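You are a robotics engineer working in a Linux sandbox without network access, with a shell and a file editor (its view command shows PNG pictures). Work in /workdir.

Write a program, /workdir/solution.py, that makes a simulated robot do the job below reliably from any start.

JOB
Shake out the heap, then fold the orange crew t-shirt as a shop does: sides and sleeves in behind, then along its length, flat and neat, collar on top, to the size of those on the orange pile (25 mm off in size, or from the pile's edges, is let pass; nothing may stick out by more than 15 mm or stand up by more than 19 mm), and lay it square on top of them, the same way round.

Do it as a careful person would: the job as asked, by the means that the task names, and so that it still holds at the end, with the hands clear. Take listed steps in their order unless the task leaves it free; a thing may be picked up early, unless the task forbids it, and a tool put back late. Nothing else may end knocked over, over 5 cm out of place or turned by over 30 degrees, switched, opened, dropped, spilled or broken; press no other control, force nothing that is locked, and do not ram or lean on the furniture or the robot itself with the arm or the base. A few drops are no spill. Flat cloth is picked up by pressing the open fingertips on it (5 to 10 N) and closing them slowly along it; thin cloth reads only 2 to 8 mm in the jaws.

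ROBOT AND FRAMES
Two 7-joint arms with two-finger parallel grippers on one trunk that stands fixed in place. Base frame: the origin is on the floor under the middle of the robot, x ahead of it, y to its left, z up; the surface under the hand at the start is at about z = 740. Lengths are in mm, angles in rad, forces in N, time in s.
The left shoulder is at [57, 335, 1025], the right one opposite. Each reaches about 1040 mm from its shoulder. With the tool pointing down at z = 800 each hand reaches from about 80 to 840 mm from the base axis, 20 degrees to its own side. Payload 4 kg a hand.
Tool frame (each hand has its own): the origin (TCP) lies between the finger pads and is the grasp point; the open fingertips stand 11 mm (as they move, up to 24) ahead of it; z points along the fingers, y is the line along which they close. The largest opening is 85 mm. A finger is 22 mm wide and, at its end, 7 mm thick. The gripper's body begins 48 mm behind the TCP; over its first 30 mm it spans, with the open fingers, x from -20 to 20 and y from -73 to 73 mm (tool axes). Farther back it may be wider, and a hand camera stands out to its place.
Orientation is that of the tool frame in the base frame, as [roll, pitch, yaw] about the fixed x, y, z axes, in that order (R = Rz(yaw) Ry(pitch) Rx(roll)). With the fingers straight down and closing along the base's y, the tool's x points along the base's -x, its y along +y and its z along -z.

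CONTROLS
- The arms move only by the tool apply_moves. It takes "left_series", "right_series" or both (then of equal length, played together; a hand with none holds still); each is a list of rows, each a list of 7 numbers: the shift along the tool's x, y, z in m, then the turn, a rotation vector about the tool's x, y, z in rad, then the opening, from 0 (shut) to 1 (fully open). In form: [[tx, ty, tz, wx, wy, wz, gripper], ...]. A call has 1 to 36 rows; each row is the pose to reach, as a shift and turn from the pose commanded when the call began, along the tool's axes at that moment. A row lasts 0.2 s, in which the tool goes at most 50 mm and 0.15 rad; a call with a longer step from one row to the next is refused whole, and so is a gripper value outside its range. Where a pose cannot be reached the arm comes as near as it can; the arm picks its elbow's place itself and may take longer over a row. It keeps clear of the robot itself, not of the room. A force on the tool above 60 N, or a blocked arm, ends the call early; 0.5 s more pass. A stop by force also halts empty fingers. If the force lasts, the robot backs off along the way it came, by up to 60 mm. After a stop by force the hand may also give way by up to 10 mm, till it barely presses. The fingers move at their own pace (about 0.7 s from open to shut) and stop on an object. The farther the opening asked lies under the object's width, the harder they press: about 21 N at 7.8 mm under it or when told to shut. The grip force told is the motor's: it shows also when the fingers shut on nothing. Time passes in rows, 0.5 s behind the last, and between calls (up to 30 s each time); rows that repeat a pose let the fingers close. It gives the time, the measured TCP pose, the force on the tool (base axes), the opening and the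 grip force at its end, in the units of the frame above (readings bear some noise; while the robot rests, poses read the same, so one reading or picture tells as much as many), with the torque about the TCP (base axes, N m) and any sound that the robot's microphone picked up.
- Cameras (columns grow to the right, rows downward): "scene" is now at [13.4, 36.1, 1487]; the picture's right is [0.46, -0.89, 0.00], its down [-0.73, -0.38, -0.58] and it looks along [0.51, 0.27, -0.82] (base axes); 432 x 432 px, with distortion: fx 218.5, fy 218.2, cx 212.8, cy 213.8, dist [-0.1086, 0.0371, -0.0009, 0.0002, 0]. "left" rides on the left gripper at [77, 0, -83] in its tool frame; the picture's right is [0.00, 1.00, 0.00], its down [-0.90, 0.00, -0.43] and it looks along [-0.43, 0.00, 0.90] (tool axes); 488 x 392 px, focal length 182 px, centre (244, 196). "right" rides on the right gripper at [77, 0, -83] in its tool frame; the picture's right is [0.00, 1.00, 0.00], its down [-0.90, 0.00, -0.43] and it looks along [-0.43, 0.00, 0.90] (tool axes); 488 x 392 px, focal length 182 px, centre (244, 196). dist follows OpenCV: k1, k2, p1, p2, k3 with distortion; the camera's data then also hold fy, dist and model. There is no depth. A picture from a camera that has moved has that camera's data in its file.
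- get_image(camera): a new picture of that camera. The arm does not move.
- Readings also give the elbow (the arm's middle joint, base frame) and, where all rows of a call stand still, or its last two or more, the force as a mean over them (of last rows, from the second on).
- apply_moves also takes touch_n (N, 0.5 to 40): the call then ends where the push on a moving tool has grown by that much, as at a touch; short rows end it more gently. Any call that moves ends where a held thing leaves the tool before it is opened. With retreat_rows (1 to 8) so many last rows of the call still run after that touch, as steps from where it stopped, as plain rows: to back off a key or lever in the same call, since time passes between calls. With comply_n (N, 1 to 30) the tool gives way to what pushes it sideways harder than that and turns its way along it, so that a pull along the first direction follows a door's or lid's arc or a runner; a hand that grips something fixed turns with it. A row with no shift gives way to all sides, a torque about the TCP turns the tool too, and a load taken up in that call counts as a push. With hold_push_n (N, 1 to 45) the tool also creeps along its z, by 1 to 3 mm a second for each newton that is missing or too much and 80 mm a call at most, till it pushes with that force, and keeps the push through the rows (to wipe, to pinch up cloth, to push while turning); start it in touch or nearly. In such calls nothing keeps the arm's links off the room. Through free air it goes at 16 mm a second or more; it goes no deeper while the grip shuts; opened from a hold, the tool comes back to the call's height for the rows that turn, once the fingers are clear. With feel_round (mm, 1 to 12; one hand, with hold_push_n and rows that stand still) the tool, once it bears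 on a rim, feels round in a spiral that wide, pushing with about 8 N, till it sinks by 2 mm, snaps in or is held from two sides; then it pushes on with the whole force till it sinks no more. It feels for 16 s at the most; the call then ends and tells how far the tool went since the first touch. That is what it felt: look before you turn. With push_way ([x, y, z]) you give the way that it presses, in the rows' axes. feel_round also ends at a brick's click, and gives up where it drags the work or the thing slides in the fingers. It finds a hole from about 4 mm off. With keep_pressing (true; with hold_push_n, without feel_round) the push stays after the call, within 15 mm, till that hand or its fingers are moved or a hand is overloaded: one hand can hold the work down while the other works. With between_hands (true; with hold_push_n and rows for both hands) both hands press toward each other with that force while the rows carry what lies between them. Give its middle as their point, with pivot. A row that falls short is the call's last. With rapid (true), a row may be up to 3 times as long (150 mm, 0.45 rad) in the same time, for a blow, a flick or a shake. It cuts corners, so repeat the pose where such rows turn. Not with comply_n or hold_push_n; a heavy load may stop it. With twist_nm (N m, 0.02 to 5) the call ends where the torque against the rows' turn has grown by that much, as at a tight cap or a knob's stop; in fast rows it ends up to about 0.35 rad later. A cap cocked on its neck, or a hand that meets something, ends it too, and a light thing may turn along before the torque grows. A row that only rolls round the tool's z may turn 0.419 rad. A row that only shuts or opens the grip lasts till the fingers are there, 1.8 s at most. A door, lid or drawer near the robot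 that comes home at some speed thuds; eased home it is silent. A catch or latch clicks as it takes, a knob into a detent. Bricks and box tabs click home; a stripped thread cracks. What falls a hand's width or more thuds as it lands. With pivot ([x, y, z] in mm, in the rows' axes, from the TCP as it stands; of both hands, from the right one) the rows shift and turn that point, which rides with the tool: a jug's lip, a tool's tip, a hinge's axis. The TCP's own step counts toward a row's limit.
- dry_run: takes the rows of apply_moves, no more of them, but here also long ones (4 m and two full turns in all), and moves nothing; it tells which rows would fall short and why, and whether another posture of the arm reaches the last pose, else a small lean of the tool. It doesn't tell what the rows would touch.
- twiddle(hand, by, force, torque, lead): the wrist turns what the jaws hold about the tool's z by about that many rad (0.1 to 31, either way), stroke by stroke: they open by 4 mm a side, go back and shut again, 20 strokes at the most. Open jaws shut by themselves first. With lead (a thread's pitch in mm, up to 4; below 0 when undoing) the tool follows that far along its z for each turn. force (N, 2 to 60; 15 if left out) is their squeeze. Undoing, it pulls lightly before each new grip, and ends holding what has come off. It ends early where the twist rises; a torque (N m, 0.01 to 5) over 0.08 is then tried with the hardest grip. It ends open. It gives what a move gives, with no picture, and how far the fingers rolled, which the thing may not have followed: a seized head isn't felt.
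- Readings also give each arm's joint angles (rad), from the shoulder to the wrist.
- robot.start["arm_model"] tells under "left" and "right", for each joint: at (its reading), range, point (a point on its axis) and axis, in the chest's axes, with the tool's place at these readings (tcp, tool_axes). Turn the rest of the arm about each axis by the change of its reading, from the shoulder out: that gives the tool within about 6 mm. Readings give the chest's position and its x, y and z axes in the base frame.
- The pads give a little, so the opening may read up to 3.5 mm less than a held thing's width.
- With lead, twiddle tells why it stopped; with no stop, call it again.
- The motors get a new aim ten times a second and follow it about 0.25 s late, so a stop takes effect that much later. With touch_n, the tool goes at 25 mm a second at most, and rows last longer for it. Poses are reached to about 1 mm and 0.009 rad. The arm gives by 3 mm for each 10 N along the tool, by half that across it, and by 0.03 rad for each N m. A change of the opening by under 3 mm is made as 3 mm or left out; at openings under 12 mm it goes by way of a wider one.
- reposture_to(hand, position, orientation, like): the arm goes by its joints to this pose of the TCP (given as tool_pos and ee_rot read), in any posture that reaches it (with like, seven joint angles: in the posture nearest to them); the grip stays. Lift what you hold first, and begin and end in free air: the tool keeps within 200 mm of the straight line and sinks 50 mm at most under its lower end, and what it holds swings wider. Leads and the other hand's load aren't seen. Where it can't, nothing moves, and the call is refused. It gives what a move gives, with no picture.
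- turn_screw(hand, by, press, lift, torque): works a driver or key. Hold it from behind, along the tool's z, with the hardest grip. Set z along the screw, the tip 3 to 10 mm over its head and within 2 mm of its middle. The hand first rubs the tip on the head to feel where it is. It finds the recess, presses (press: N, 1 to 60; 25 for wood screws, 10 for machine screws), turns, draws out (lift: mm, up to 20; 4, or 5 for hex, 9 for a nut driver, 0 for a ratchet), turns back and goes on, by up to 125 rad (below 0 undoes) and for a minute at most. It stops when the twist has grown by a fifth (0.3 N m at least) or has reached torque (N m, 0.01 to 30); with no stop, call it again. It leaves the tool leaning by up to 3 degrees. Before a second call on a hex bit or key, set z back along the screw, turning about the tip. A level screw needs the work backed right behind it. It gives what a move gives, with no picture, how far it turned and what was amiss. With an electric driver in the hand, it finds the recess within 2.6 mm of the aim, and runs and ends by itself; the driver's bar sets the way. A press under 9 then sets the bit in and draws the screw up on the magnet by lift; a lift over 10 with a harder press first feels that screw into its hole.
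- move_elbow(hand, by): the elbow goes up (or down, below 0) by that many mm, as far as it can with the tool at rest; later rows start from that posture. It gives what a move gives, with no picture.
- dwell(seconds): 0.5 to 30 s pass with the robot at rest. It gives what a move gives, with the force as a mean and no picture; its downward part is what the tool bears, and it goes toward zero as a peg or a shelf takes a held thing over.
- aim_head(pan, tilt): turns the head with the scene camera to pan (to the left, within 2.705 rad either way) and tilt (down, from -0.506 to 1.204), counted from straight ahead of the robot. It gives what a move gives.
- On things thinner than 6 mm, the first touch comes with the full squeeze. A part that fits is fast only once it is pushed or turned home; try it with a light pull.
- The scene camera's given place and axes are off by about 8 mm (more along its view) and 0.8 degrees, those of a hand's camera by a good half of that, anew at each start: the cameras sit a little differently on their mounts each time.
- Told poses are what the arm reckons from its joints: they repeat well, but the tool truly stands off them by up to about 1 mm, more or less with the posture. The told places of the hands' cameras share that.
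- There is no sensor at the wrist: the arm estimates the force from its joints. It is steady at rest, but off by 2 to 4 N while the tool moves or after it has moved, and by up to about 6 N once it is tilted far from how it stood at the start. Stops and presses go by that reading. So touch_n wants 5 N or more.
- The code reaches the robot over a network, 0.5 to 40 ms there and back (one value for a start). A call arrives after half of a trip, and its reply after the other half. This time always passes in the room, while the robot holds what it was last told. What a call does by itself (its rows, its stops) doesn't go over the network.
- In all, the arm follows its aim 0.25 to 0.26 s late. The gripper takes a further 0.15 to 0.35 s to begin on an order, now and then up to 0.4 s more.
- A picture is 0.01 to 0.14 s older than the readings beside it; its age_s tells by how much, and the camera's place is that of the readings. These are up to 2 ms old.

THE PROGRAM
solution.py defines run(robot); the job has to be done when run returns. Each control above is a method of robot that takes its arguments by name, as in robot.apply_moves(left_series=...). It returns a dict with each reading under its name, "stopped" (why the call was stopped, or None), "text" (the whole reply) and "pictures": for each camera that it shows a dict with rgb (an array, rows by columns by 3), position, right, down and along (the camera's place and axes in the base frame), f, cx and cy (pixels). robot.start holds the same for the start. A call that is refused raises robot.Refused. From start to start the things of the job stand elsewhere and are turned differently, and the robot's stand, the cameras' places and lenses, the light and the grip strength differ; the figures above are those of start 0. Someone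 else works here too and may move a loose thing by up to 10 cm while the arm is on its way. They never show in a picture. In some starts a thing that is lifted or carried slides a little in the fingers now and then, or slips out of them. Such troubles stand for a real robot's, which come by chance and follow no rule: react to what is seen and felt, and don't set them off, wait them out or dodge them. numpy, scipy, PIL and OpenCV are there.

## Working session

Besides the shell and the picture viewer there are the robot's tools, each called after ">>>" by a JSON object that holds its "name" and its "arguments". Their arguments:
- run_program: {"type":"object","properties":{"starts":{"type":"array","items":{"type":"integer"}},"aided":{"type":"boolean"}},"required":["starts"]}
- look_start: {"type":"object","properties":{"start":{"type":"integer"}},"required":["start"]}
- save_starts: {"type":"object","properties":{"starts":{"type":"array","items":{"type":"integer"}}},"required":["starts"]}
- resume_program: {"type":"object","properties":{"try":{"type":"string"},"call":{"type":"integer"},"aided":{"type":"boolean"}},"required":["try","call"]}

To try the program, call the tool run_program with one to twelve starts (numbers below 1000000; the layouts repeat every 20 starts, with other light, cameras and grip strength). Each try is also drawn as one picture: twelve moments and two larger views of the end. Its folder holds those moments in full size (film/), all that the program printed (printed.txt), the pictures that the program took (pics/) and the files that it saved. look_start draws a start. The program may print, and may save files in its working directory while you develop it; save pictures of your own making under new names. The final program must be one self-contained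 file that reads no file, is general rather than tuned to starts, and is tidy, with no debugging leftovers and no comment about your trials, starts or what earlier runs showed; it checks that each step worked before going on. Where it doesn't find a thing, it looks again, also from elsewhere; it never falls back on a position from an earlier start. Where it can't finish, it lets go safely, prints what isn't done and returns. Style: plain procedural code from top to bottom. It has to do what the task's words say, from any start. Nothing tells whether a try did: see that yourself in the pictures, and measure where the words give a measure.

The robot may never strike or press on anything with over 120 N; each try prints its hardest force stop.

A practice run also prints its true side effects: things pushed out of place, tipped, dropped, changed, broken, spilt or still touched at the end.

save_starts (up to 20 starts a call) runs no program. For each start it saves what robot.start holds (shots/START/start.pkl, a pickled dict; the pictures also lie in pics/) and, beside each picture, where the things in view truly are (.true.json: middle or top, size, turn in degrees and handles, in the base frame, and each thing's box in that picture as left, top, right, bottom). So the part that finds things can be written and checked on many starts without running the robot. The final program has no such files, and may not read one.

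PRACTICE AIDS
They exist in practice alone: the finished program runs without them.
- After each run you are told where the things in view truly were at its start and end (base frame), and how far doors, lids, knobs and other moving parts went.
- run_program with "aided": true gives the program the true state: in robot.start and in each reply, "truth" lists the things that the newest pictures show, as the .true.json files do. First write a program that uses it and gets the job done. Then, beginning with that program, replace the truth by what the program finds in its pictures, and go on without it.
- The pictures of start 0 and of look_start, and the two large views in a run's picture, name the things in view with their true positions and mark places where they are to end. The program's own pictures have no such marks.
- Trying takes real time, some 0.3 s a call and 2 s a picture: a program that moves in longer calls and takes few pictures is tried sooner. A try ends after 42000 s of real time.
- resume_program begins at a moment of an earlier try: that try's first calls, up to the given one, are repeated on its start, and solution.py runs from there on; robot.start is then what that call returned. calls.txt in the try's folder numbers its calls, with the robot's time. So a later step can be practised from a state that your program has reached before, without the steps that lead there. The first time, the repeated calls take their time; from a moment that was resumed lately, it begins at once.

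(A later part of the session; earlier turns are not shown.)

>>> {"name": "run_program", "arguments": {"starts": [100,101,102,103,104,105,106,107,108,109,110,111], "aided": true}}

```text
start 100: the program ran to its end; ended at 92 s after 47 calls; force stops 0; side effects: none; picture: runs/005_start100/film.png
truly, at the start (base frame, mm): orange crew t-shirt middle [446.0, 253.0, 784.0], its own corners (two of the hem, then the upper outer ends) [[353.0, 245.0, 743.0], [457.0, 271.0, 742.0], [366.0, 128.0, 752.0], [378.0, 312.0, 741.0]], the middle of its top edge [556.0, 221.0, 744.0], 12% lying open; folded crew t-shirt middle [588.0, -188.0, 769.0], turned -91.0 degrees; folded crew t-shirt middle [605.0, -186.0, 749.0], turned -94.0 degrees
truly, at the end (base frame, mm): orange crew t-shirt middle [750.0, 339.0, 748.0], its own corners (two of the hem, then the upper outer ends) [[716.0, 584.0, 764.0], [545.0, 568.0, 747.0], [569.0, 90.0, 741.0], [732.0, 259.0, 749.0]], the middle of its top edge [919.0, 87.0, 754.0], 64% lying open; folded crew t-shirt middle [588.0, -188.0, 769.0], turned -91.0 degrees; folded crew t-shirt middle [605.0, -186.0, 749.0], turned -94.0 degrees
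]], 'lies_open': 0.38, 'neck': [538.0, -28.0, 854.0]}
  tip [385. 312.]
  low t=67.7 | l [383.0, 311.8, 763.0] F[0.2, 0.5, 1.3] w60.7 q[-0.15, 0.62, -0.28, 2.25, 0.5, 0.34, -0.55] | r [516.0, -33.9, 867.4] F[2.1, -1.3, -2.1] w4.8 q[0.86, 0.53, 0.29, 1.97, -0.11, 0.18, -0.16]
  pinched t=71.6 | l [383.8, 311.7, 766.9] F[-0.4, 0.4, 7.3] w4.4 q[-0.16, 0.61, -0.29, 2.24, 0.49, 0.36, -0.55] | r [515.9, -34.0, 867.4] F[1.8, -1.0, -1.8] w4.8 q[0.85, 0.53, 0.29, 1.97, -0.11, 0.18, -0.16]
stopped: stopped in row 11 (right hand): the arm was blocked; the commanded pose is now the measured one
sleeves slack t=78.3 | l [558.1, 484.7, 1480.9] F[-0.2, -16.7, -1.9] w4.8 q[-1.07, 0.21, -0.57, 0.7, -0.54, 1.44, 0.6] | r [549.1, -14.2, 1464.3] F[1.8, 16.1, -0.6] w4.8 q[0.9, 0.21, 0.42, 0.68, -0.03, 1.3, -0.1]
   truth {'centre': [584.0, 234.0, 1334.0], 'top_z': 1500.0, 'own_corners': [[576.0, 537.0, 1320.0], [568.0, 430.0, 1060.0], [608.0, 14.0, 1099.0], [564.0, 165.0, 1311.0]], 'lies_open': 0.12, 'neck': [577.0, -6.0, 1458.0]}
stopped: stopped in row 2 (right hand): the force on the tool changed by as much as was asked; the commanded pose now lies on the row's line, as far along as the tool got
sleeves taut t=79.7 | l [558.2, 477.9, 1483.1] F[0.7, -11.9, -2.4] w4.4 q[-1.08, 0.21, -0.58, 0.71, -0.57, 1.44, 0.62] | r [545.1, -11.2, 1464.0] F[2.2, 11.4, -1.7] w4.4 q[0.9, 0.21, 0.41, 0.67, -0.04, 1.31, -0.09]
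   truth {'centre': [583.0, 233.0, 1333.0], 'top_z': 1502.0, 'own_corners': [[577.0, 531.0, 1323.0], [573.0, 446.0, 1059.0], [607.0, 13.0, 1099.0], [567.0, 164.0, 1307.0]], 'lies_open': 0.12, 'neck': [574.0, -3.0, 1458.0]}
sleeves t=83.8 | l [560.6, 465.1, 1479.2] F[0.9, -6.9, -2.1] w4.4 q[-0.91, 0.18, -0.49, 0.67, -0.39, 1.45, 0.44] | r [561.5, -3.8, 1478.7] F[0.9, 5.6, -2.4] w4.4 q[1.02, 0.22, 0.47, 0.71, 0.14, 1.19, -0.23]
   truth {'centre': [594.0, 225.0, 1333.0], 'top_z': 1505.0, 'own_corners': [[562.0, 516.0, 1318.0], [592.0, 432.0, 1047.0], [629.0, -8.0, 1117.0], [573.0, 154.0, 1310.0]], 'lies_open': 0.12, 'neck': [592.0, 2.0, 1476.0]}
laid from sleeves t=91.9 | l [527.3, 411.9, 1241.7] F[1.5, -0.9, -0.7] w85.1 q[-0.52, 0.1, -0.39, 1.23, 0.06, 1.36, -0.04] | r [455.0, -20.6, 1141.3] F[-0.4, -1.4, 1.4] w85.1 q[0.86, 0.12, 0.23, 1.52, -0.05, 1.05, 0.05]
   truth {'centre': [750.0, 339.0, 748.0], 'top_z': 803.0, 'own_corners': [[716.0, 584.0, 764.0], [545.0, 568.0, 747.0], [569.0, 90.0, 741.0], [732.0, 259.0, 749.0]], 'lies_open': 0.64, 'neck': [919.0, 87.0, 754.0]}

start 101: the program ran to its end; ended at 118 s after 57 calls; force stops 0; side effects: none; picture: runs/005_start101/film.png
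truly, at the start (base frame, mm): orange crew t-shirt middle [447.0, 253.0, 784.0], its own corners (two of the hem, then the upper outer ends) [[353.0, 245.0, 743.0], [457.0, 271.0, 742.0], [366.0, 128.0, 752.0], [378.0, 312.0, 741.0]], the middle of its top edge [556.0, 221.0, 744.0], 12% lying open
truly, at the end (base frame, mm): orange crew t-shirt middle [778.0, 294.0, 751.0], its own corners (two of the hem, then the upper outer ends) [[819.0, 466.0, 741.0], [858.0, 415.0, 741.0], [508.0, 315.0, 741.0], [871.0, 42.0, 756.0]], the middle of its top edge [693.0, 53.0, 742.0], 50% lying open
875.0, 'own_corners': [[797.0, 450.0, 742.0], [684.0, 474.0, 776.0], [735.0, 120.0, 748.0], [438.0, 320.0, 741.0]], 'lies_open': 0.45, 'neck': [605.0, 136.0, 742.0]}
  tip [397. 288.]
  low t=89.8 | l [742.4, 598.8, 869.1] F[1.4, 0.3, -1.4] w6.4 q[-0.36, 0.9, 0.28, 1.18, -0.74, 0.77, 1.04] | r [397.0, 288.3, 765.1] F[0.9, -0.8, 0.5] w60.5 q[1.19, 1.27, 0.49, 0.59, -0.48, 1.35, -0.92]
  pinched t=97.9 | l [742.3, 598.8, 869.2] F[0.8, 0.1, -1.4] w6.4 q[-0.36, 0.9, 0.28, 1.18, -0.74, 0.77, 1.04] | r [397.9, 291.2, 767.7] F[0.2, 0.3, 6.9] w5.9 q[1.19, 1.27, 0.49, 0.58, -0.48, 1.35, -0.92]
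sleeves slack t=104.0 | l [562.6, 525.6, 1478.4] F[1.2, -3.3, -1.1] w7.3 q[-0.42, 0.19, 0.55, 0.72, -0.93, 1.51, 0.7] | r [559.3, -66.0, 1477.0] F[-0.3, 4.8, -1.9] w5.3 q[1.09, 0.17, 0.73, 0.73, -0.04, 1.27, -0.09]
   truth {'centre': [612.0, 222.0, 1351.0], 'top_z': 1495.0, 'own_corners': [[688.0, 394.0, 1375.0], [627.0, 359.0, 1413.0], [635.0, 224.0, 1007.0], [599.0, -41.0, 1469.0]], 'lies_open': 0.14, 'neck': [622.0, -32.0, 1269.0]}
stopped: stopped in row 3 (left hand): the force on the tool changed by as much as was asked; the commanded pose now lies on the row's line, as far along as the tool got
sleeves taut t=105.6 | l [562.6, 534.5, 1480.9] F[1.4, -4.7, -1.9] w7.3 q[-0.46, 0.2, 0.54, 0.73, -0.98, 1.5, 0.73] | r [558.5, -76.9, 1478.2] F[-0.2, 4.3, -0.4] w5.3 q[1.07, 0.16, 0.73, 0.73, -0.05, 1.29, -0.07]
   truth {'centre': [614.0, 221.0, 1362.0], 'top_z': 1499.0, 'own_corners': [[693.0, 396.0, 1395.0], [632.0, 361.0, 1433.0], [655.0, 229.0, 1025.0], [597.0, -52.0, 1470.0]], 'lies_open': 0.15, 'neck': [612.0, -26.0, 1271.0]}
sleeves t=109.7 | l [560.6, 524.8, 1476.5] F[1.0, -1.5, -3.3] w7.3 q[-0.4, 0.2, 0.53, 0.68, -0.86, 1.53, 0.65] | r [561.7, -62.0, 1477.2] F[0.9, 4.6, -0.4] w4.8 q[1.08, 0.2, 0.76, 0.7, -0.09, 1.3, -0.09]
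   truth {'centre': [614.0, 220.0, 1346.0], 'top_z': 1493.0, 'own_corners': [[690.0, 399.0, 1372.0], [625.0, 362.0, 1405.0], [644.0, 223.0, 998.0], [598.0, -39.0, 1467.0]], 'lies_open': 0.14, 'neck': [618.0, -39.0, 1265.0]}
laid from sleeves t=118.5 | l [528.7, 413.6, 1242.7] F[0.4, 0.6, 0.1] w85.1 q[0.3, 0.08, 0.55, 1.25, -0.08, 1.37, 0.07] | r [453.9, -22.1, 1141.2] F[-1.4, 1.4, -0.9] w85.1 q[1.15, 0.13, 0.57, 1.53, -0.12, 1.06, 0.09]
   truth {'centre': [778.0, 294.0, 751.0], 'top_z': 791.0, 'own_corners': [[819.0, 466.0, 741.0], [858.0, 415.0, 741.0], [508.0, 315.0, 741.0], [871.0, 42.0, 756.0]], 'lies_open': 0.5, 'neck': [693.0, 53.0, 742.0]}

start 102: the program crashed; ended at 88 s after 38 calls; force stops 0; side effects: shirt is still touched; picture: runs/005_start102/film.png
truly, at the start (base frame, mm): orange crew t-shirt middle [447.0, 253.0, 784.0], its own corners (two of the hem, then the upper outer ends) [[353.0, 245.0, 743.0], [457.0, 271.0, 742.0], [366.0, 128.0, 752.0], [378.0, 312.0, 741.0]], the middle of its top edge [556.0, 221.0, 744.0], 12% lying open
truly, at the end (base frame, mm): orange crew t-shirt middle [527.0, 463.0, 849.0], its own corners (two of the hem, then the upper outer ends) [[524.0, 649.0, 983.0], [562.0, 634.0, 910.0], [446.0, 331.0, 762.0], [400.0, 351.0, 750.0]], the middle of its top edge [538.0, 278.0, 745.0], 20% lying open
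centre': [599.0, 107.0, 1367.0], 'top_z': 1480.0, 'own_corners': [[569.0, 403.0, 1326.0], [582.0, 365.0, 1244.0], [563.0, -76.0, 1390.0], [628.0, -72.0, 1224.0]], 'lies_open': 0.2, 'neck': [597.0, -87.0, 1433.0]}
  apex [ -56. 1236.] hem hand right
diagonal laid t=62.7 | l [483.6, 581.0, 869.5] F[-1.4, 0.0, -1.6] w6.1 q[-1.12, 0.55, -0.5, 2.03, -0.34, 0.27, 1.08] | r [403.9, 271.0, 1092.3] F[-1.1, 2.6, -1.2] w85.3 q[1.35, 0.66, 0.68, 0.96, -0.51, 1.2, 0.26]
   truth {'centre': [465.0, 341.0, 771.0], 'top_z': 890.0, 'own_corners': [[440.0, 605.0, 769.0], [367.0, 595.0, 742.0], [450.0, 176.0, 759.0], [404.0, 165.0, 750.0]], 'lies_open': 0.24, 'neck': [515.0, 170.0, 744.0]}
  tip [361. 480.]
  low t=68.0 | l [483.6, 581.0, 869.5] F[-1.6, 0.1, -0.7] w6.1 q[-1.12, 0.55, -0.5, 2.03, -0.34, 0.27, 1.08] | r [359.2, 435.2, 885.3] F[-1.8, 2.0, -0.2] w60.1 q[1.48, 1.43, 1.26, 0.04, -0.53, 1.44, -1.2]
  pinched t=69.9 | l [483.6, 581.0, 869.5] F[-1.6, 0.0, -0.7] w6.1 q[-1.12, 0.55, -0.5, 2.03, -0.34, 0.27, 1.08] | r [359.0, 435.0, 886.5] F[-1.6, 1.0, -0.1] w0.0 q[1.48, 1.43, 1.26, 0.04, -0.53, 1.44, -1.2]
stopped: stopped in row 1 (left hand): the arm was blocked (arm near the other arm); the commanded pose is now the measured one
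sleeves slack t=71.3 | l [483.5, 581.0, 869.5] F[-0.1, -1.2, -2.5] w6.1 q[-1.12, 0.55, -0.51, 2.03, -0.34, 0.27, 1.08] | r [358.9, 434.9, 886.4] F[-0.9, 2.1, -1.2] w0.0 q[1.48, 1.43, 1.26, 0.04, -0.53, 1.44, -1.2]
   truth {'centre': [464.0, 341.0, 771.0], 'top_z': 890.0, 'own_corners': [[440.0, 605.0, 769.0], [367.0, 595.0, 742.0], [450.0, 176.0, 759.0], [404.0, 165.0, 750.0]], 'lies_open': 0.24, 'neck': [515.0, 170.0, 744.0]}
Traceback (most recent call last):
  File "solution.py", line 365, in run
    go(stretch(900, 1480, 230), step=10, touch_n=6.0)
    ~~^^^^^^^^^^^^^^^^^^^^^^^^^^^^^^^^^^^^^^^^^^^^^^^
  File "solution.py", line 106, in go
    return play(path(legs, step, turn), **kw)
  File "solution.py", line 68, in play
    r = S["robot"].apply_moves(**args, **kw)
Refused: the controller broke the call off; the robot may have moved

start 103: the simulator could not run this start; take another

start 104: the program ran to its end; ended at 90 s after 47 calls; force stops 0; side effects: none; picture: runs/005_start104/film.png
truly, at the start (base frame, mm): orange crew t-shirt middle [447.0, 253.0, 784.0], its own corners (two of the hem, then the upper outer ends) [[353.0, 245.0, 743.0], [457.0, 271.0, 742.0], [366.0, 128.0, 752.0], [378.0, 312.0, 741.0]], the middle of its top edge [556.0, 221.0, 744.0], 12% lying open; folded crew t-shirt middle [578.0, -208.0, 769.0], turned -86.0 degrees
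truly, at the end (base frame, mm): orange crew t-shirt middle [408.0, 253.0, 766.0], its own corners (two of the hem, then the upper outer ends) [[424.0, 446.0, 811.0], [397.0, 572.0, 745.0], [448.0, 354.0, 741.0], [361.0, -6.0, 763.0]], the middle of its top edge [434.0, 49.0, 750.0], 21% lying open
7.0, 835.0], [365.0, 550.0, 742.0], [578.0, 155.0, 741.0], [349.0, 330.0, 746.0]], 'lies_open': 0.32, 'neck': [598.0, 183.0, 762.0]}
  tip [357.97406132 349.06800234]
  low t=64.4 | l [567.9, 590.3, 869.7] F[-1.6, 1.3, -1.8] w9.4 q[-0.86, 0.62, -0.31, 1.79, -0.37, 0.38, 1.01] | r [353.8, 351.2, 766.1] F[-1.6, 0.7, 0.5] w59.8 q[1.5, 1.37, 0.97, 0.57, -0.66, 1.28, -1.09]
  pinched t=72.3 | l [567.8, 590.2, 869.8] F[-1.4, 1.0, -2.0] w9.4 q[-0.86, 0.62, -0.31, 1.79, -0.37, 0.38, 1.01] | r [356.1, 350.9, 766.5] F[-2.1, -2.9, 6.4] w3.8 q[1.5, 1.37, 0.97, 0.57, -0.66, 1.28, -1.09]
sleeves slack t=78.9 | l [560.5, 504.1, 1485.3] F[-1.7, -29.5, -5.3] w10.5 q[-0.83, 0.18, -0.17, 0.7, -0.65, 1.43, 0.61] | r [557.9, -47.7, 1469.2] F[-2.8, 29.1, -1.4] w4.9 q[1.25, 0.19, 1.0, 0.76, -0.23, 1.25, 0.01]
   truth {'centre': [598.0, 300.0, 1295.0], 'top_z': 1515.0, 'own_corners': [[557.0, 511.0, 1443.0], [543.0, 475.0, 1200.0], [594.0, 314.0, 919.0], [572.0, -43.0, 1448.0]], 'lies_open': 0.11, 'neck': [609.0, 98.0, 1162.0]}
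stopped: stopped in row 4 (right hand): the force on the tool changed by as much as was asked; the commanded pose now lies on the row's line, as far along as the tool got
sleeves taut t=80.9 | l [553.9, 500.9, 1480.9] F[-2.7, -16.9, -2.9] w10.1 q[-0.91, 0.17, -0.24, 0.73, -0.67, 1.44, 0.65] | r [542.8, -34.3, 1470.7] F[-1.8, 17.8, 0.2] w3.1 q[1.19, 0.18, 0.94, 0.75, -0.31, 1.29, 0.03]
   truth {'centre': [584.0, 306.0, 1286.0], 'top_z': 1512.0, 'own_corners': [[551.0, 508.0, 1439.0], [532.0, 465.0, 1196.0], [594.0, 338.0, 908.0], [556.0, -26.0, 1449.0]], 'lies_open': 0.11, 'neck': [582.0, 93.0, 1152.0]}
sleeves t=85.2 | l [559.9, 488.3, 1479.2] F[-1.0, -12.4, -2.7] w10.1 q[-0.77, 0.19, -0.2, 0.63, -0.52, 1.5, 0.5] | r [561.6, -28.8, 1480.7] F[-1.2, 12.5, -1.1] w3.1 q[1.27, 0.24, 1.03, 0.71, -0.2, 1.25, -0.07]
   truth {'centre': [596.0, 296.0, 1283.0], 'top_z': 1511.0, 'own_corners': [[554.0, 494.0, 1437.0], [534.0, 459.0, 1192.0], [603.0, 318.0, 901.0], [577.0, -24.0, 1460.0]], 'lies_open': 0.1, 'neck': [596.0, 80.0, 1153.0]}
laid from sleeves t=89.8 | l [407.4, 552.2, 1378.6] F[-0.1, -0.7, -1.0] w85.0 q[-1.11, 0.3, -0.75, 0.49, 0.02, 2.05, 0.43] | r [358.3, 45.4, 1394.9] F[-1.0, -0.9, 1.1] w85.0 q[1.31, 0.41, 0.94, 0.27, -0.33, 2.05, -0.29]
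   truth {'centre': [408.0, 253.0, 766.0], 'top_z': 815.0, 'own_corners': [[424.0, 446.0, 811.0], [397.0, 572.0, 745.0], [448.0, 354.0, 741.0], [362.0, -6.0, 763.0]], 'lies_open': 0.21, 'neck': [434.0, 49.0, 750.0]}

start 105: the program ran to its end; ended at 141 s after 59 calls; force stops 1, the hardest at 60 N; side effects: none; picture: runs/005_start105/film.png
truly, at the start (base frame, mm): orange crew t-shirt middle [463.0, 208.0, 784.0], its own corners (two of the hem, then the upper outer ends) [[557.0, 215.0, 743.0], [453.0, 189.0, 742.0], [544.0, 333.0, 752.0], [532.0, 148.0, 741.0]], the middle of its top edge [354.0, 239.0, 744.0], 12% lying open; folded crew t-shirt middle [616.0, -203.0, 769.0], turned -93.0 degrees
truly, at the end (base frame, mm): orange crew t-shirt middle [507.0, 773.0, 684.0], its own corners (two of the hem, then the upper outer ends) [[618.0, 770.0, 644.0], [882.0, 757.0, 753.0], [508.0, 796.0, 383.0], [379.0, 755.0, 741.0]], the middle of its top edge [242.0, 801.0, 616.0], 24% lying open; folded crew t-shirt middle [616.0, -203.0, 769.0], turned -93.0 degrees
 757.0], 'top_z': 871.0, 'own_corners': [[348.0, 503.0, 742.0], [656.0, 656.0, 848.0], [389.0, 332.0, 741.0], [610.0, 59.0, 757.0]], 'lies_open': 0.46, 'neck': [558.0, 91.0, 742.0]}
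  tip [352. 366.]
  low t=84.1 | l [651.8, 657.7, 870.2] F[2.1, -0.9, -1.9] w4.0 q[-0.56, 0.79, 0.17, 1.4, -0.72, 0.69, 1.2] | r [349.6, 354.2, 865.0] F[1.8, 0.3, -0.8] w60.5 q[1.34, 1.11, -0.1, 0.73, 0.64, 1.2, -1.45]
  pinched t=86.5 | l [651.8, 657.6, 870.2] F[2.1, -0.7, -1.8] w4.0 q[-0.56, 0.79, 0.17, 1.4, -0.72, 0.69, 1.2] | r [349.9, 353.5, 867.4] F[1.0, 0.7, -0.5] w0.0 q[1.3, 1.11, -0.23, 0.73, 0.76, 1.23, -1.49]
stopped: stopped in row 4 (left hand): the force on the tool passed its limit at 60 N (the readings are from after the stop); the commanded pose is now the measured one
sleeves slack t=88.7 | l [649.3, 654.6, 772.4] F[1.3, 1.2, -0.7] w4.0 q[-0.6, 0.94, 0.09, 1.42, -0.79, 0.56, 1.32] | r [347.0, 351.3, 769.9] F[1.9, 1.2, -0.9] w0.0 q[1.31, 1.23, -0.2, 0.77, 0.78, 1.12, -1.57]
   truth {'centre': [555.0, 334.0, 752.0], 'top_z': 802.0, 'own_corners': [[356.0, 510.0, 742.0], [653.0, 652.0, 749.0], [393.0, 337.0, 741.0], [610.0, 58.0, 756.0]], 'lies_open': 0.47, 'neck': [555.0, 91.0, 743.0]}
sleeves taut t=128.0 | l [562.9, 676.7, 1475.4] F[4.2, -1.0, -2.2] w4.0 q[-1.0, 0.35, 0.05, 0.68, -1.02, 1.36, 0.87] | r [560.7, -219.9, 1478.0] F[3.3, 0.8, -1.9] w0.0 q[0.31, 0.1, 0.18, 0.68, -0.12, 1.44, 0.09]
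   truth {'centre': [596.0, 666.0, 1059.0], 'top_z': 1490.0, 'own_corners': [[674.0, 713.0, 1078.0], [581.0, 676.0, 1462.0], [558.0, 707.0, 952.0], [672.0, 671.0, 749.0]], 'lies_open': 0.09, 'neck': [562.0, 662.0, 796.0]}
sleeves t=132.4 | l [563.1, 661.8, 1475.3] F[-0.7, -2.5, -1.7] w4.0 q[-0.98, 0.33, 0.06, 0.68, -0.98, 1.37, 0.84] | r [561.6, -204.8, 1477.5] F[4.2, 0.3, -0.5] w0.0 q[0.32, 0.12, 0.14, 0.67, -0.08, 1.44, 0.06]
   truth {'centre': [594.0, 652.0, 1058.0], 'top_z': 1490.0, 'own_corners': [[665.0, 705.0, 1076.0], [580.0, 661.0, 1461.0], [568.0, 694.0, 949.0], [676.0, 655.0, 750.0]], 'lies_open': 0.09, 'neck': [564.0, 651.0, 797.0]}
laid from sleeves t=141.3 | l [530.1, 410.8, 1235.8] F[1.5, 0.2, 1.6] w85.2 q[0.19, 0.09, 0.41, 1.26, -0.05, 1.36, 0.04] | r [456.2, -21.0, 1139.7] F[0.5, 1.6, -0.4] w85.2 q[0.59, 0.13, -0.08, 1.51, 0.01, 1.05, 0.0]
   truth {'centre': [507.0, 773.0, 684.0], 'top_z': 783.0, 'own_corners': [[618.0, 770.0, 644.0], [882.0, 757.0, 753.0], [508.0, 796.0, 383.0], [379.0, 755.0, 741.0]], 'lies_open': 0.24, 'neck': [242.0, 801.0, 616.0]}

start 106: the program ran to its end; ended at 27 s after 14 calls; force stops 0; side effects: shirt is still touched; picture: runs/005_start106/film.png
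truly, at the start (base frame, mm): orange crew t-shirt middle [463.0, 207.0, 784.0], its own corners (two of the hem, then the upper outer ends) [[557.0, 215.0, 743.0], [453.0, 189.0, 742.0], [544.0, 333.0, 752.0], [532.0, 148.0, 741.0]], the middle of its top edge [354.0, 239.0, 744.0], 12% lying open; folded crew t-shirt middle [514.0, -189.0, 769.0], turned -105.0 degrees; folded crew t-shirt middle [529.0, -183.0, 749.0], turned -107.0 degrees
truly, at the end (base frame, mm): orange crew t-shirt middle [594.0, 216.0, 784.0], its own corners (two of the hem, then the upper outer ends) [[397.0, 205.0, 943.0], [592.0, 331.0, 763.0], [775.0, 252.0, 741.0], [749.0, 159.0, 779.0]], the middle of its top edge [799.0, 137.0, 748.0], 25% lying open; folded crew t-shirt middle [514.0, -189.0, 769.0], turned -105.0 degrees; folded crew t-shirt middle [529.0, -183.0, 749.0], turned -107.0 degrees
start t=5.2 | l [479.9, 399.9, 1199.8] F[-1.7, 0.4, 0.1] w85.1 q[0.03, -0.05, 0.25, 1.52, -0.09, 1.24, 0.24] | r [480.2, -199.8, 1200.0] F[0.9, -1.2, 1.3] w85.1 q[0.86, -0.01, 0.44, 1.48, 0.19, 1.26, -0.44]
   truth {'centre': [463.0, 207.0, 784.0], 'top_z': 884.0, 'own_corners': [[557.0, 215.0, 743.0], [453.0, 189.0, 742.0], [544.0, 333.0, 752.0], [532.0, 148.0, 741.0]], 'lies_open': 0.12, 'neck': [354.0, 239.0, 744.0]}
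pile [[310.0, -274.0], [642.0, -362.0], [710.0, -102.0], [378.0, -15.0]] heap [468.64503817 195.87022901]
  low t=7.4 | l [549.4, 213.2, 770.5] F[-2.6, 0.3, 5.3] w50.2 q[0.29, 0.79, 0.1, 1.66, -0.11, 0.7, -0.21] | r [480.1, -199.7, 1200.1] F[2.3, -0.8, 1.5] w85.1 q[0.86, -0.01, 0.44, 1.48, 0.19, 1.26, -0.44]
  pinched t=10.7 | l [549.3, 213.6, 767.5] F[-1.8, -0.4, 6.4] w6.1 q[0.29, 0.8, 0.1, 1.65, -0.12, 0.7, -0.21] | r [480.0, -199.8, 1200.1] F[1.8, -0.8, 0.0] w85.1 q[0.86, -0.01, 0.44, 1.48, 0.19, 1.26, -0.44]
hang hem t=22.0 | l [540.3, 196.1, 1717.6] F[-1.1, -2.3, 0.0] w5.7 q[0.34, -0.01, 0.07, 0.66, 0.0, 0.84, 0.0] | r [450.5, -249.5, 1149.5] F[-1.8, -0.4, 0.4] w85.1 q[1.67, -1.43, 1.09, 2.19, 0.55, 0.5, 0.59]
   truth {'centre': [532.0, 199.0, 1344.0], 'top_z': 1736.0, 'own_corners': [[564.0, 189.0, 1736.0], [587.0, 214.0, 1346.0], [467.0, 225.0, 1033.0], [599.0, 201.0, 1201.0]], 'lies_open': 0.06, 'neck': [521.0, 165.0, 1107.0]}
offset [55. 15.] way [850. 180.] [330. 220.]
laid fan t=27.2 | l [369.9, 216.0, 954.9] F[-0.7, 0.4, 1.0] w5.7 q[0.24, -0.13, -0.08, 2.53, -0.25, 0.16, 0.29] | r [350.6, -299.8, 1100.0] F[0.2, 0.5, 2.0] w85.1 q[0.88, -0.35, 0.5, 1.96, 0.26, 1.2, -0.31]
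   truth {'centre': [594.0, 216.0, 784.0], 'top_z': 960.0, 'own_corners': [[397.0, 205.0, 943.0], [592.0, 331.0, 763.0], [775.0, 252.0, 741.0], [749.0, 159.0, 779.0]], 'lies_open': 0.25, 'neck': [799.0, 137.0, 748.0]}
close hands

start 107: the program ran to its end; ended at 57 s after 30 calls; force stops 0; side effects: none; picture: runs/005_start107/film.png
truly, at the start (base frame, mm): orange crew t-shirt middle [463.0, 208.0, 784.0], its own corners (two of the hem, then the upper outer ends) [[557.0, 215.0, 743.0], [453.0, 189.0, 742.0], [544.0, 333.0, 752.0], [532.0, 148.0, 741.0]], the middle of its top edge [354.0, 239.0, 744.0], 12% lying open; folded crew t-shirt middle [574.0, -299.0, 769.0], turned -86.0 degrees; folded crew t-shirt middle [589.0, -291.0, 749.0], turned -89.0 degrees
truly, at the end (base frame, mm): orange crew t-shirt middle [599.0, 621.0, 763.0], its own corners (two of the hem, then the upper outer ends) [[214.0, 677.0, 744.0], [445.0, 687.0, 741.0], [593.0, 566.0, 741.0], [776.0, 667.0, 777.0]], the middle of its top edge [715.0, 577.0, 742.0], 23% lying open
49.5, -250.1, 1150.5] F[-0.4, -0.2, 0.4] w85.0 q[1.64, -1.39, 1.12, 2.2, 0.42, 0.48, 0.7]
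   truth {'centre': [563.0, 187.0, 1277.0], 'top_z': 1734.0, 'own_corners': [[580.0, 185.0, 1729.0], [624.0, 166.0, 1291.0], [496.0, 207.0, 944.0], [644.0, 203.0, 1182.0]], 'lies_open': 0.06, 'neck': [583.0, 178.0, 1029.0]}
offset [ 61. -21.] way [850. 180.] [330. 220.]
laid fan t=28.7 | l [359.7, 216.9, 959.9] F[-0.5, 2.3, -1.2] w4.7 q[-0.34, -0.2, -0.54, 2.53, -0.8, 0.27, 0.89] | r [350.0, -300.1, 1100.5] F[0.7, 0.2, 0.4] w85.0 q[0.75, -0.33, 0.43, 1.96, 0.21, 1.18, -0.25]
   truth {'centre': [634.0, 206.0, 772.0], 'top_z': 960.0, 'own_corners': [[389.0, 209.0, 934.0], [592.0, 301.0, 756.0], [833.0, 234.0, 741.0], [765.0, 211.0, 770.0]], 'lies_open': 0.22, 'neck': [876.0, 137.0, 762.0]}
  low t=31.0 | l [359.8, 217.0, 960.0] F[-0.1, -1.0, -0.1] w4.7 q[-0.34, -0.2, -0.53, 2.53, -0.8, 0.27, 0.89] | r [520.3, 140.7, 898.4] F[-0.2, -1.0, -0.5] w58.9 q[1.27, 0.79, 0.33, 1.47, 0.71, 0.68, -1.62]
  pinched t=32.5 | l [359.5, 216.6, 959.9] F[-0.3, 0.1, -1.4] w4.7 q[-0.34, -0.2, -0.54, 2.53, -0.8, 0.27, 0.88] | r [523.7, 140.6, 894.5] F[-0.2, -0.3, -1.5] w49.5 q[1.27, 0.8, 0.33, 1.47, 0.72, 0.67, -1.62]
hem taut t=41.8 | l [558.8, 510.1, 1540.2] F[1.3, 1.6, -0.4] w4.7 q[-0.71, 0.16, 0.11, 0.66, -0.86, 1.4, 0.62] | r [559.6, -109.2, 1540.9] F[-1.9, -1.2, 1.1] w0.0 q[0.55, 0.09, 0.06, 0.71, 0.16, 1.19, -0.12]
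   truth {'centre': [567.0, 510.0, 1095.0], 'top_z': 1551.0, 'own_corners': [[598.0, 509.0, 1535.0], [645.0, 536.0, 1110.0], [504.0, 532.0, 770.0], [643.0, 523.0, 991.0]], 'lies_open': 0.06, 'neck': [585.0, 504.0, 845.0]}
hem hold t=48.5 | l [558.9, 502.5, 1540.7] F[-0.7, 2.3, -0.5] w4.7 q[-0.75, 0.15, 0.03, 0.67, -0.82, 1.39, 0.61] | r [559.7, -101.5, 1540.8] F[-1.4, -1.2, -0.8] w0.0 q[0.54, 0.11, 0.01, 0.68, 0.19, 1.21, -0.14]
   truth {'centre': [567.0, 500.0, 1096.0], 'top_z': 1552.0, 'own_corners': [[599.0, 502.0, 1536.0], [645.0, 528.0, 1110.0], [510.0, 515.0, 772.0], [642.0, 515.0, 991.0]], 'lies_open': 0.06, 'neck': [586.0, 497.0, 846.0]}
laid from hem t=57.3 | l [567.8, 509.9, 1222.7] F[1.7, -0.5, -2.3] w51.1 q[-0.19, 0.22, 0.23, 1.14, -0.09, 1.33, 0.08] | r [531.1, -17.2, 1141.7] F[-1.1, 0.1, 1.0] w50.7 q[0.56, 0.28, -0.03, 1.32, 0.01, 1.09, -0.0]
   truth {'centre': [599.0, 621.0, 763.0], 'top_z': 809.0, 'own_corners': [[214.0, 677.0, 744.0], [445.0, 687.0, 741.0], [593.0, 566.0, 741.0], [776.0, 667.0, 777.0]], 'lies_open': 0.23, 'neck': [715.0, 577.0, 742.0]}

start 108: the program ran to its end; ended at 63 s after 33 calls; force stops 0; side effects: none; picture: runs/005_start108/film.png
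truly, at the start (base frame, mm): orange crew t-shirt middle [447.0, 253.0, 784.0], its own corners (two of the hem, then the upper outer ends) [[353.0, 245.0, 743.0], [457.0, 271.0, 742.0], [366.0, 128.0, 752.0], [378.0, 312.0, 741.0]], the middle of its top edge [556.0, 221.0, 744.0], 12% lying open
truly, at the end (base frame, mm): orange crew t-shirt middle [573.0, 389.0, 751.0], its own corners (two of the hem, then the upper outer ends) [[264.0, 536.0, 742.0], [276.0, 166.0, 742.0], [761.0, 131.0, 741.0], [720.0, 532.0, 741.0]], the middle of its top edge [749.0, 428.0, 742.0], 63% lying open; folded crew t-shirt middle [684.0, -198.0, 769.0], turned -80.0 degrees
1151.0], [513.0, 152.0, 1275.0]], 'lies_open': 0.07, 'neck': [557.0, 232.0, 1200.0]}
need -0.3421622135628444 approach 0.9827937232473292 wanted 0.982793723247329
before corner t=33.2 | l [500.2, 199.9, 1689.5] F[0.6, 2.6, -2.3] w6.8 q[-1.41, 0.52, -2.32, 1.23, 0.61, 0.31, -0.12] | r [380.0, 18.3, 1482.7] F[-0.9, 0.5, -2.6] w60.0 q[1.52, -0.39, 0.48, 1.55, 0.24, 0.52, -0.05]
   truth {'centre': [538.0, 182.0, 1437.0], 'top_z': 1738.0, 'own_corners': [[524.0, 184.0, 1684.0], [460.0, 139.0, 1454.0], [583.0, 120.0, 1151.0], [506.0, 151.0, 1275.0]], 'lies_open': 0.07, 'neck': [552.0, 230.0, 1200.0]}
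corner t=41.1 | l [500.2, 199.9, 1689.5] F[0.6, 2.6, -0.5] w6.8 q[-1.41, 0.52, -2.32, 1.23, 0.61, 0.31, -0.12] | r [462.1, 140.8, 1461.2] F[-0.6, -0.4, -1.4] w4.0 q[2.31, -0.08, 1.47, 1.38, -0.35, 0.39, 0.43]
   truth {'centre': [536.0, 184.0, 1437.0], 'top_z': 1738.0, 'own_corners': [[524.0, 184.0, 1684.0], [474.0, 159.0, 1455.0], [580.0, 120.0, 1151.0], [503.0, 153.0, 1275.0]], 'lies_open': 0.07, 'neck': [550.0, 232.0, 1200.0]}
stopped: stopped in row 3 (right hand): the force on the tool changed by as much as was asked; the commanded pose now lies on the row's line, as far along as the tool got
hem taut t=46.8 | l [559.6, 396.6, 1540.7] F[2.6, -5.7, -2.9] w6.8 q[-1.28, 0.31, -1.69, 0.67, 0.37, 1.32, 0.1] | r [559.3, 2.4, 1537.5] F[-2.0, 4.1, -0.7] w3.5 q[1.52, 0.33, 1.54, 0.72, -0.52, 1.12, 0.03]
   truth {'centre': [598.0, 271.0, 1291.0], 'top_z': 1568.0, 'own_corners': [[578.0, 395.0, 1517.0], [578.0, 11.0, 1527.0], [590.0, 52.0, 1046.0], [547.0, 397.0, 1094.0]], 'lies_open': 0.09, 'neck': [596.0, 351.0, 1015.0]}
hem hold t=53.7 | l [560.3, 392.2, 1539.8] F[1.0, -3.3, -2.1] w6.5 q[-1.25, 0.33, -1.74, 0.67, 0.45, 1.33, 0.05] | r [561.5, 8.5, 1541.0] F[-1.1, 0.7, -0.9] w3.5 q[1.5, 0.31, 1.41, 0.7, -0.39, 1.09, -0.04]
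   truth {'centre': [599.0, 268.0, 1289.0], 'top_z': 1567.0, 'own_corners': [[578.0, 390.0, 1516.0], [581.0, 17.0, 1531.0], [588.0, 50.0, 1045.0], [545.0, 392.0, 1092.0]], 'lies_open': 0.09, 'neck': [598.0, 346.0, 1012.0]}
laid from hem t=62.6 | l [569.0, 509.2, 1219.3] F[3.0, 0.4, -0.5] w51.2 q[-1.02, 0.43, -1.18, 1.1, 0.54, 1.43, -0.34] | r [533.0, -18.2, 1143.6] F[-1.9, -1.0, -0.8] w50.8 q[1.26, 0.38, 1.04, 1.34, -0.48, 1.18, 0.35]
   truth {'centre': [573.0, 389.0, 751.0], 'top_z': 794.0, 'own_corners': [[264.0, 536.0, 742.0], [276.0, 166.0, 742.0], [761.0, 131.0, 741.0], [720.0, 532.0, 741.0]], 'lies_open': 0.63, 'neck': [749.0, 428.0, 742.0]}

start 109: the program ran to its end; ended at 60 s after 33 calls; force stops 0; side effects: none; picture: runs/005_start109/film.png
truly, at the start (base frame, mm): orange crew t-shirt middle [463.0, 207.0, 784.0], its own corners (two of the hem, then the upper outer ends) [[557.0, 215.0, 743.0], [453.0, 189.0, 742.0], [544.0, 333.0, 752.0], [532.0, 148.0, 741.0]], the middle of its top edge [354.0, 239.0, 744.0], 12% lying open
truly, at the end (base frame, mm): orange crew t-shirt middle [624.0, 344.0, 764.0], its own corners (two of the hem, then the upper outer ends) [[647.0, 420.0, 799.0], [602.0, 421.0, 806.0], [632.0, 35.0, 742.0], [540.0, 420.0, 741.0]], the middle of its top edge [610.0, 283.0, 742.0], 21% lying open
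3.0], [502.0, 274.0, 1001.0], [548.0, 141.0, 1172.0]], 'lies_open': 0.07, 'neck': [471.0, 192.0, 1074.0]}
need -2.507631503632558 approach 1.75 wanted 2.1482359429394107
before corner t=34.5 | l [504.7, 197.1, 1687.6] F[-3.0, -0.8, 1.4] w5.7 q[-0.59, 0.81, -2.29, 0.52, 0.17, 1.14, 0.62] | r [569.1, -11.9, 1353.6] F[4.4, -2.9, -2.4] w59.1 q[2.79, -1.14, 1.08, 0.84, 0.36, 1.33, 0.85]
   truth {'centre': [508.0, 199.0, 1313.0], 'top_z': 1709.0, 'own_corners': [[508.0, 177.0, 1706.0], [538.0, 131.0, 1323.0], [512.0, 271.0, 1001.0], [544.0, 136.0, 1172.0]], 'lies_open': 0.06, 'neck': [470.0, 194.0, 1074.0]}
corner t=41.5 | l [504.7, 197.1, 1687.6] F[-3.1, -0.5, 1.4] w5.7 q[-0.59, 0.81, -2.29, 0.52, 0.17, 1.14, 0.62] | r [537.3, 134.2, 1330.5] F[4.2, -2.3, -1.9] w3.6 q[2.98, -1.14, 1.18, 0.96, 0.42, 1.05, 0.8]
   truth {'centre': [510.0, 202.0, 1313.0], 'top_z': 1709.0, 'own_corners': [[508.0, 177.0, 1706.0], [537.0, 131.0, 1326.0], [504.0, 279.0, 1001.0], [571.0, 155.0, 1175.0]], 'lies_open': 0.07, 'neck': [472.0, 195.0, 1074.0]}
stopped: stopped in row 5 (right hand): the force on the tool changed by as much as was asked; the commanded pose now lies on the row's line, as far along as the tool got
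hem taut t=48.6 | l [563.0, 410.9, 1539.2] F[-1.5, -5.2, 0.8] w5.1 q[-1.25, 0.38, -1.8, 0.66, 0.52, 1.33, 0.06] | r [556.3, -17.8, 1512.6] F[2.3, 3.9, -0.4] w2.7 q[2.95, -0.34, 1.54, 0.79, 1.1, 1.29, -0.5]
   truth {'centre': [571.0, 209.0, 1194.0], 'top_z': 1547.0, 'own_corners': [[593.0, 405.0, 1538.0], [554.0, -18.0, 1517.0], [579.0, -40.0, 972.0], [517.0, 401.0, 997.0]], 'lies_open': 0.09, 'neck': [577.0, 225.0, 885.0]}
hem hold t=55.2 | l [560.8, 408.7, 1540.3] F[-1.8, -5.6, 0.0] w5.1 q[-1.23, 0.35, -1.75, 0.64, 0.5, 1.35, 0.07] | r [560.1, -14.3, 1524.0] F[3.0, 3.0, -1.5] w2.7 q[3.06, -0.36, 1.56, 0.74, 1.21, 1.33, -0.52]
   truth {'centre': [574.0, 204.0, 1199.0], 'top_z': 1547.0, 'own_corners': [[591.0, 403.0, 1538.0], [557.0, -15.0, 1528.0], [582.0, -42.0, 982.0], [528.0, 407.0, 997.0]], 'lies_open': 0.08, 'neck': [583.0, 209.0, 890.0]}
laid from hem t=59.9 | l [618.1, 440.0, 1558.4] F[-0.8, 0.3, 0.9] w51.3 q[-0.51, 0.46, -1.36, 0.05, 0.79, 1.59, 0.24] | r [585.0, -2.0, 1509.1] F[4.1, -1.0, -1.7] w51.6 q[3.06, -0.4, 1.58, 0.8, 1.24, 1.25, -0.57]
   truth {'centre': [624.0, 344.0, 764.0], 'top_z': 822.0, 'own_corners': [[647.0, 420.0, 799.0], [602.0, 421.0, 806.0], [632.0, 35.0, 742.0], [540.0, 420.0, 741.0]], 'lies_open': 0.21, 'neck': [610.0, 283.0, 742.0]}

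start 110: the program ran to its end; ended at 59 s after 33 calls; force stops 0; side effects: none; picture: runs/005_start110/film.png
truly, at the start (base frame, mm): orange crew t-shirt middle [463.0, 208.0, 784.0], its own corners (two of the hem, then the upper outer ends) [[557.0, 215.0, 743.0], [453.0, 189.0, 742.0], [544.0, 333.0, 752.0], [532.0, 148.0, 741.0]], the middle of its top edge [354.0, 239.0, 744.0], 12% lying open; folded crew t-shirt middle [545.0, -185.0, 769.0], turned -103.0 degrees; folded crew t-shirt middle [560.0, -180.0, 749.0], turned -106.0 degrees
truly, at the end (base frame, mm): orange crew t-shirt middle [607.0, 239.0, 769.0], its own corners (two of the hem, then the upper outer ends) [[726.0, 394.0, 743.0], [566.0, 109.0, 814.0], [686.0, 45.0, 741.0], [520.0, 277.0, 744.0]], the middle of its top edge [569.0, 242.0, 742.0], 18% lying open
132.0, 1319.0], [509.0, 276.0, 1000.0], [532.0, 130.0, 1166.0]], 'lies_open': 0.06, 'neck': [473.0, 182.0, 1071.0]}
need -2.512340453569391 approach 1.75 wanted 2.0576955586061656
before corner t=26.3 | l [500.6, 195.2, 1686.9] F[4.7, 0.6, -1.0] w5.1 q[-0.19, 0.42, 0.44, 0.59, -2.26, 1.66, 0.9] | r [561.9, -13.7, 1349.3] F[0.0, 2.2, -0.8] w59.9 q[2.76, -1.15, 1.06, 0.89, 0.36, 1.31, 0.83]
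   truth {'centre': [502.0, 196.0, 1311.0], 'top_z': 1713.0, 'own_corners': [[502.0, 170.0, 1713.0], [533.0, 130.0, 1319.0], [515.0, 274.0, 1000.0], [524.0, 126.0, 1166.0]], 'lies_open': 0.06, 'neck': [469.0, 184.0, 1072.0]}
corner t=31.2 | l [500.7, 195.1, 1686.8] F[4.9, 0.7, -0.9] w5.1 q[-0.19, 0.42, 0.44, 0.59, -2.26, 1.66, 0.9] | r [532.9, 133.0, 1326.1] F[1.1, 2.0, -1.8] w3.2 q[2.97, -1.14, 1.18, 1.0, 0.43, 1.02, 0.78]
   truth {'centre': [501.0, 198.0, 1311.0], 'top_z': 1713.0, 'own_corners': [[502.0, 170.0, 1713.0], [529.0, 147.0, 1320.0], [510.0, 279.0, 1000.0], [527.0, 138.0, 1165.0]], 'lies_open': 0.06, 'neck': [467.0, 186.0, 1072.0]}
stopped: stopped in row 4 (left hand): the force on the tool changed by as much as was asked; the commanded pose now lies on the row's line, as far along as the tool got
hem taut t=37.4 | l [561.2, 401.3, 1538.3] F[3.9, -8.9, -1.7] w4.9 q[0.55, 0.14, 1.45, 0.73, -1.01, 1.5, 0.58] | r [556.9, -8.1, 1508.6] F[-1.1, 9.0, -2.7] w3.2 q[3.0, -0.35, 1.56, 0.78, 1.11, 1.3, -0.51]
   truth {'centre': [571.0, 225.0, 1211.0], 'top_z': 1547.0, 'own_corners': [[597.0, 392.0, 1540.0], [569.0, -1.0, 1498.0], [639.0, 46.0, 982.0], [535.0, 295.0, 1029.0]], 'lies_open': 0.09, 'neck': [569.0, 265.0, 905.0]}
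hem hold t=53.3 | l [559.4, 398.8, 1540.0] F[2.4, -6.3, -1.9] w4.9 q[0.55, 0.1, 1.31, 0.73, -0.86, 1.45, 0.53] | r [559.9, -3.8, 1521.3] F[-1.3, 7.2, -3.8] w3.2 q[3.08, -0.33, 1.66, 0.76, 1.13, 1.27, -0.53]
   truth {'centre': [573.0, 217.0, 1217.0], 'top_z': 1549.0, 'own_corners': [[596.0, 390.0, 1542.0], [572.0, 2.0, 1512.0], [638.0, 45.0, 995.0], [536.0, 283.0, 1032.0]], 'lies_open': 0.09, 'neck': [567.0, 246.0, 910.0]}
laid from hem t=58.8 | l [615.6, 429.4, 1555.6] F[4.4, -2.5, -0.5] w51.6 q[-0.29, 0.38, 1.06, 0.17, -1.43, 1.64, 0.33] | r [579.0, 7.3, 1507.4] F[-1.5, 2.6, -3.4] w50.8 q[3.07, -0.39, 1.58, 0.82, 1.24, 1.24, -0.58]
   truth {'centre': [607.0, 239.0, 769.0], 'top_z': 825.0, 'own_corners': [[726.0, 394.0, 743.0], [566.0, 109.0, 814.0], [686.0, 45.0, 741.0], [520.0, 277.0, 744.0]], 'lies_open': 0.18, 'neck': [569.0, 242.0, 742.0]}

start 111: the program ran to its end; ended at 52 s after 33 calls; force stops 0; side effects: shirt is still touched; picture: runs/005_start111/film.png
truly, at the start (base frame, mm): orange crew t-shirt middle [463.0, 207.0, 784.0], its own corners (two of the hem, then the upper outer ends) [[557.0, 215.0, 743.0], [453.0, 189.0, 742.0], [544.0, 333.0, 752.0], [532.0, 148.0, 741.0]], the middle of its top edge [354.0, 239.0, 744.0], 12% lying open
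truly, at the end (base frame, mm): orange crew t-shirt middle [626.0, 39.0, 1102.0], its own corners (two of the hem, then the upper outer ends) [[564.0, 141.0, 1009.0], [616.0, 58.0, 806.0], [606.0, -66.0, 815.0], [631.0, -11.0, 1266.0]], the middle of its top edge [665.0, -41.0, 1070.0], 8% lying open
0.0], [490.0, 244.0, 925.0], [556.0, 91.0, 1165.0]], 'lies_open': 0.06, 'neck': [497.0, 143.0, 1011.0]}
need -1.827402142314246 approach 1.6421037915801868 wanted 1.642103791580187
before corner t=31.4 | l [499.5, 199.7, 1689.5] F[1.8, -2.5, -3.3] w4.4 q[-0.58, 0.83, -2.4, 0.54, 0.3, 1.13, 0.58] | r [516.6, -33.1, 1320.2] F[-2.7, 0.8, 2.6] w59.2 q[2.57, -1.24, 0.95, 1.33, 0.5, 1.03, 0.63]
   truth {'centre': [502.0, 172.0, 1259.0], 'top_z': 1714.0, 'own_corners': [[501.0, 179.0, 1714.0], [501.0, 116.0, 1290.0], [481.0, 243.0, 926.0], [549.0, 91.0, 1164.0]], 'lies_open': 0.06, 'neck': [491.0, 144.0, 1011.0]}
corner t=35.5 | l [499.5, 199.7, 1689.5] F[1.6, -2.5, -3.0] w4.4 q[-0.58, 0.83, -2.4, 0.54, 0.3, 1.13, 0.58] | r [501.1, 118.6, 1297.8] F[-1.9, 0.8, 2.3] w4.1 q[2.81, -1.18, 1.13, 1.36, 0.58, 0.76, 0.57]
   truth {'centre': [501.0, 178.0, 1259.0], 'top_z': 1714.0, 'own_corners': [[501.0, 180.0, 1714.0], [501.0, 143.0, 1271.0], [473.0, 248.0, 927.0], [531.0, 113.0, 1158.0]], 'lies_open': 0.06, 'neck': [495.0, 154.0, 1011.0]}
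stopped: stopped in row 4 (left hand): the force on the tool changed by as much as was asked; the commanded pose now lies on the row's line, as far along as the tool got
hem taut t=41.0 | l [558.9, 400.5, 1540.9] F[-1.2, -6.8, -4.9] w5.3 q[-1.24, 0.39, -1.88, 0.67, 0.6, 1.35, 0.01] | r [555.4, -4.8, 1507.3] F[-0.5, 4.6, -1.6] w3.6 q[3.02, -0.35, 1.6, 0.78, 1.1, 1.3, -0.51]
   truth {'centre': [572.0, 80.0, 1317.0], 'top_z': 1550.0, 'own_corners': [[593.0, 393.0, 1542.0], [571.0, 0.0, 1475.0], [545.0, 2.0, 931.0], [527.0, -52.0, 1376.0]], 'lies_open': 0.1, 'neck': [575.0, -53.0, 1187.0]}
hem hold t=47.5 | l [560.9, 396.9, 1539.9] F[-1.2, -4.4, -3.0] w4.8 q[-1.23, 0.37, -1.84, 0.67, 0.59, 1.35, 0.01] | r [558.9, -3.0, 1518.9] F[-1.0, 3.5, -2.2] w3.6 q[3.06, -0.33, 1.66, 0.78, 1.12, 1.27, -0.54]
   truth {'centre': [578.0, 78.0, 1327.0], 'top_z': 1549.0, 'own_corners': [[595.0, 390.0, 1541.0], [576.0, 2.0, 1488.0], [558.0, -1.0, 943.0], [536.0, -49.0, 1387.0]], 'lies_open': 0.09, 'neck': [581.0, -51.0, 1200.0]}
laid from hem t=51.7 | l [637.4, 438.9, 1442.7] F[0.2, 0.0, -3.6] w51.7 q[-0.84, 0.5, -1.52, 0.56, 0.71, 1.47, 0.07] | r [621.8, 29.5, 1397.9] F[-0.3, 0.0, 0.0] w50.8 q[3.07, -0.5, 1.66, 0.99, 1.26, 1.18, -0.71]
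   truth {'centre': [626.0, 39.0, 1102.0], 'top_z': 1412.0, 'own_corners': [[563.0, 141.0, 1009.0], [616.0, 59.0, 806.0], [605.0, -67.0, 815.0], [631.0, -11.0, 1266.0]], 'lies_open': 0.08, 'neck': [664.0, -41.0, 1070.0]}
```

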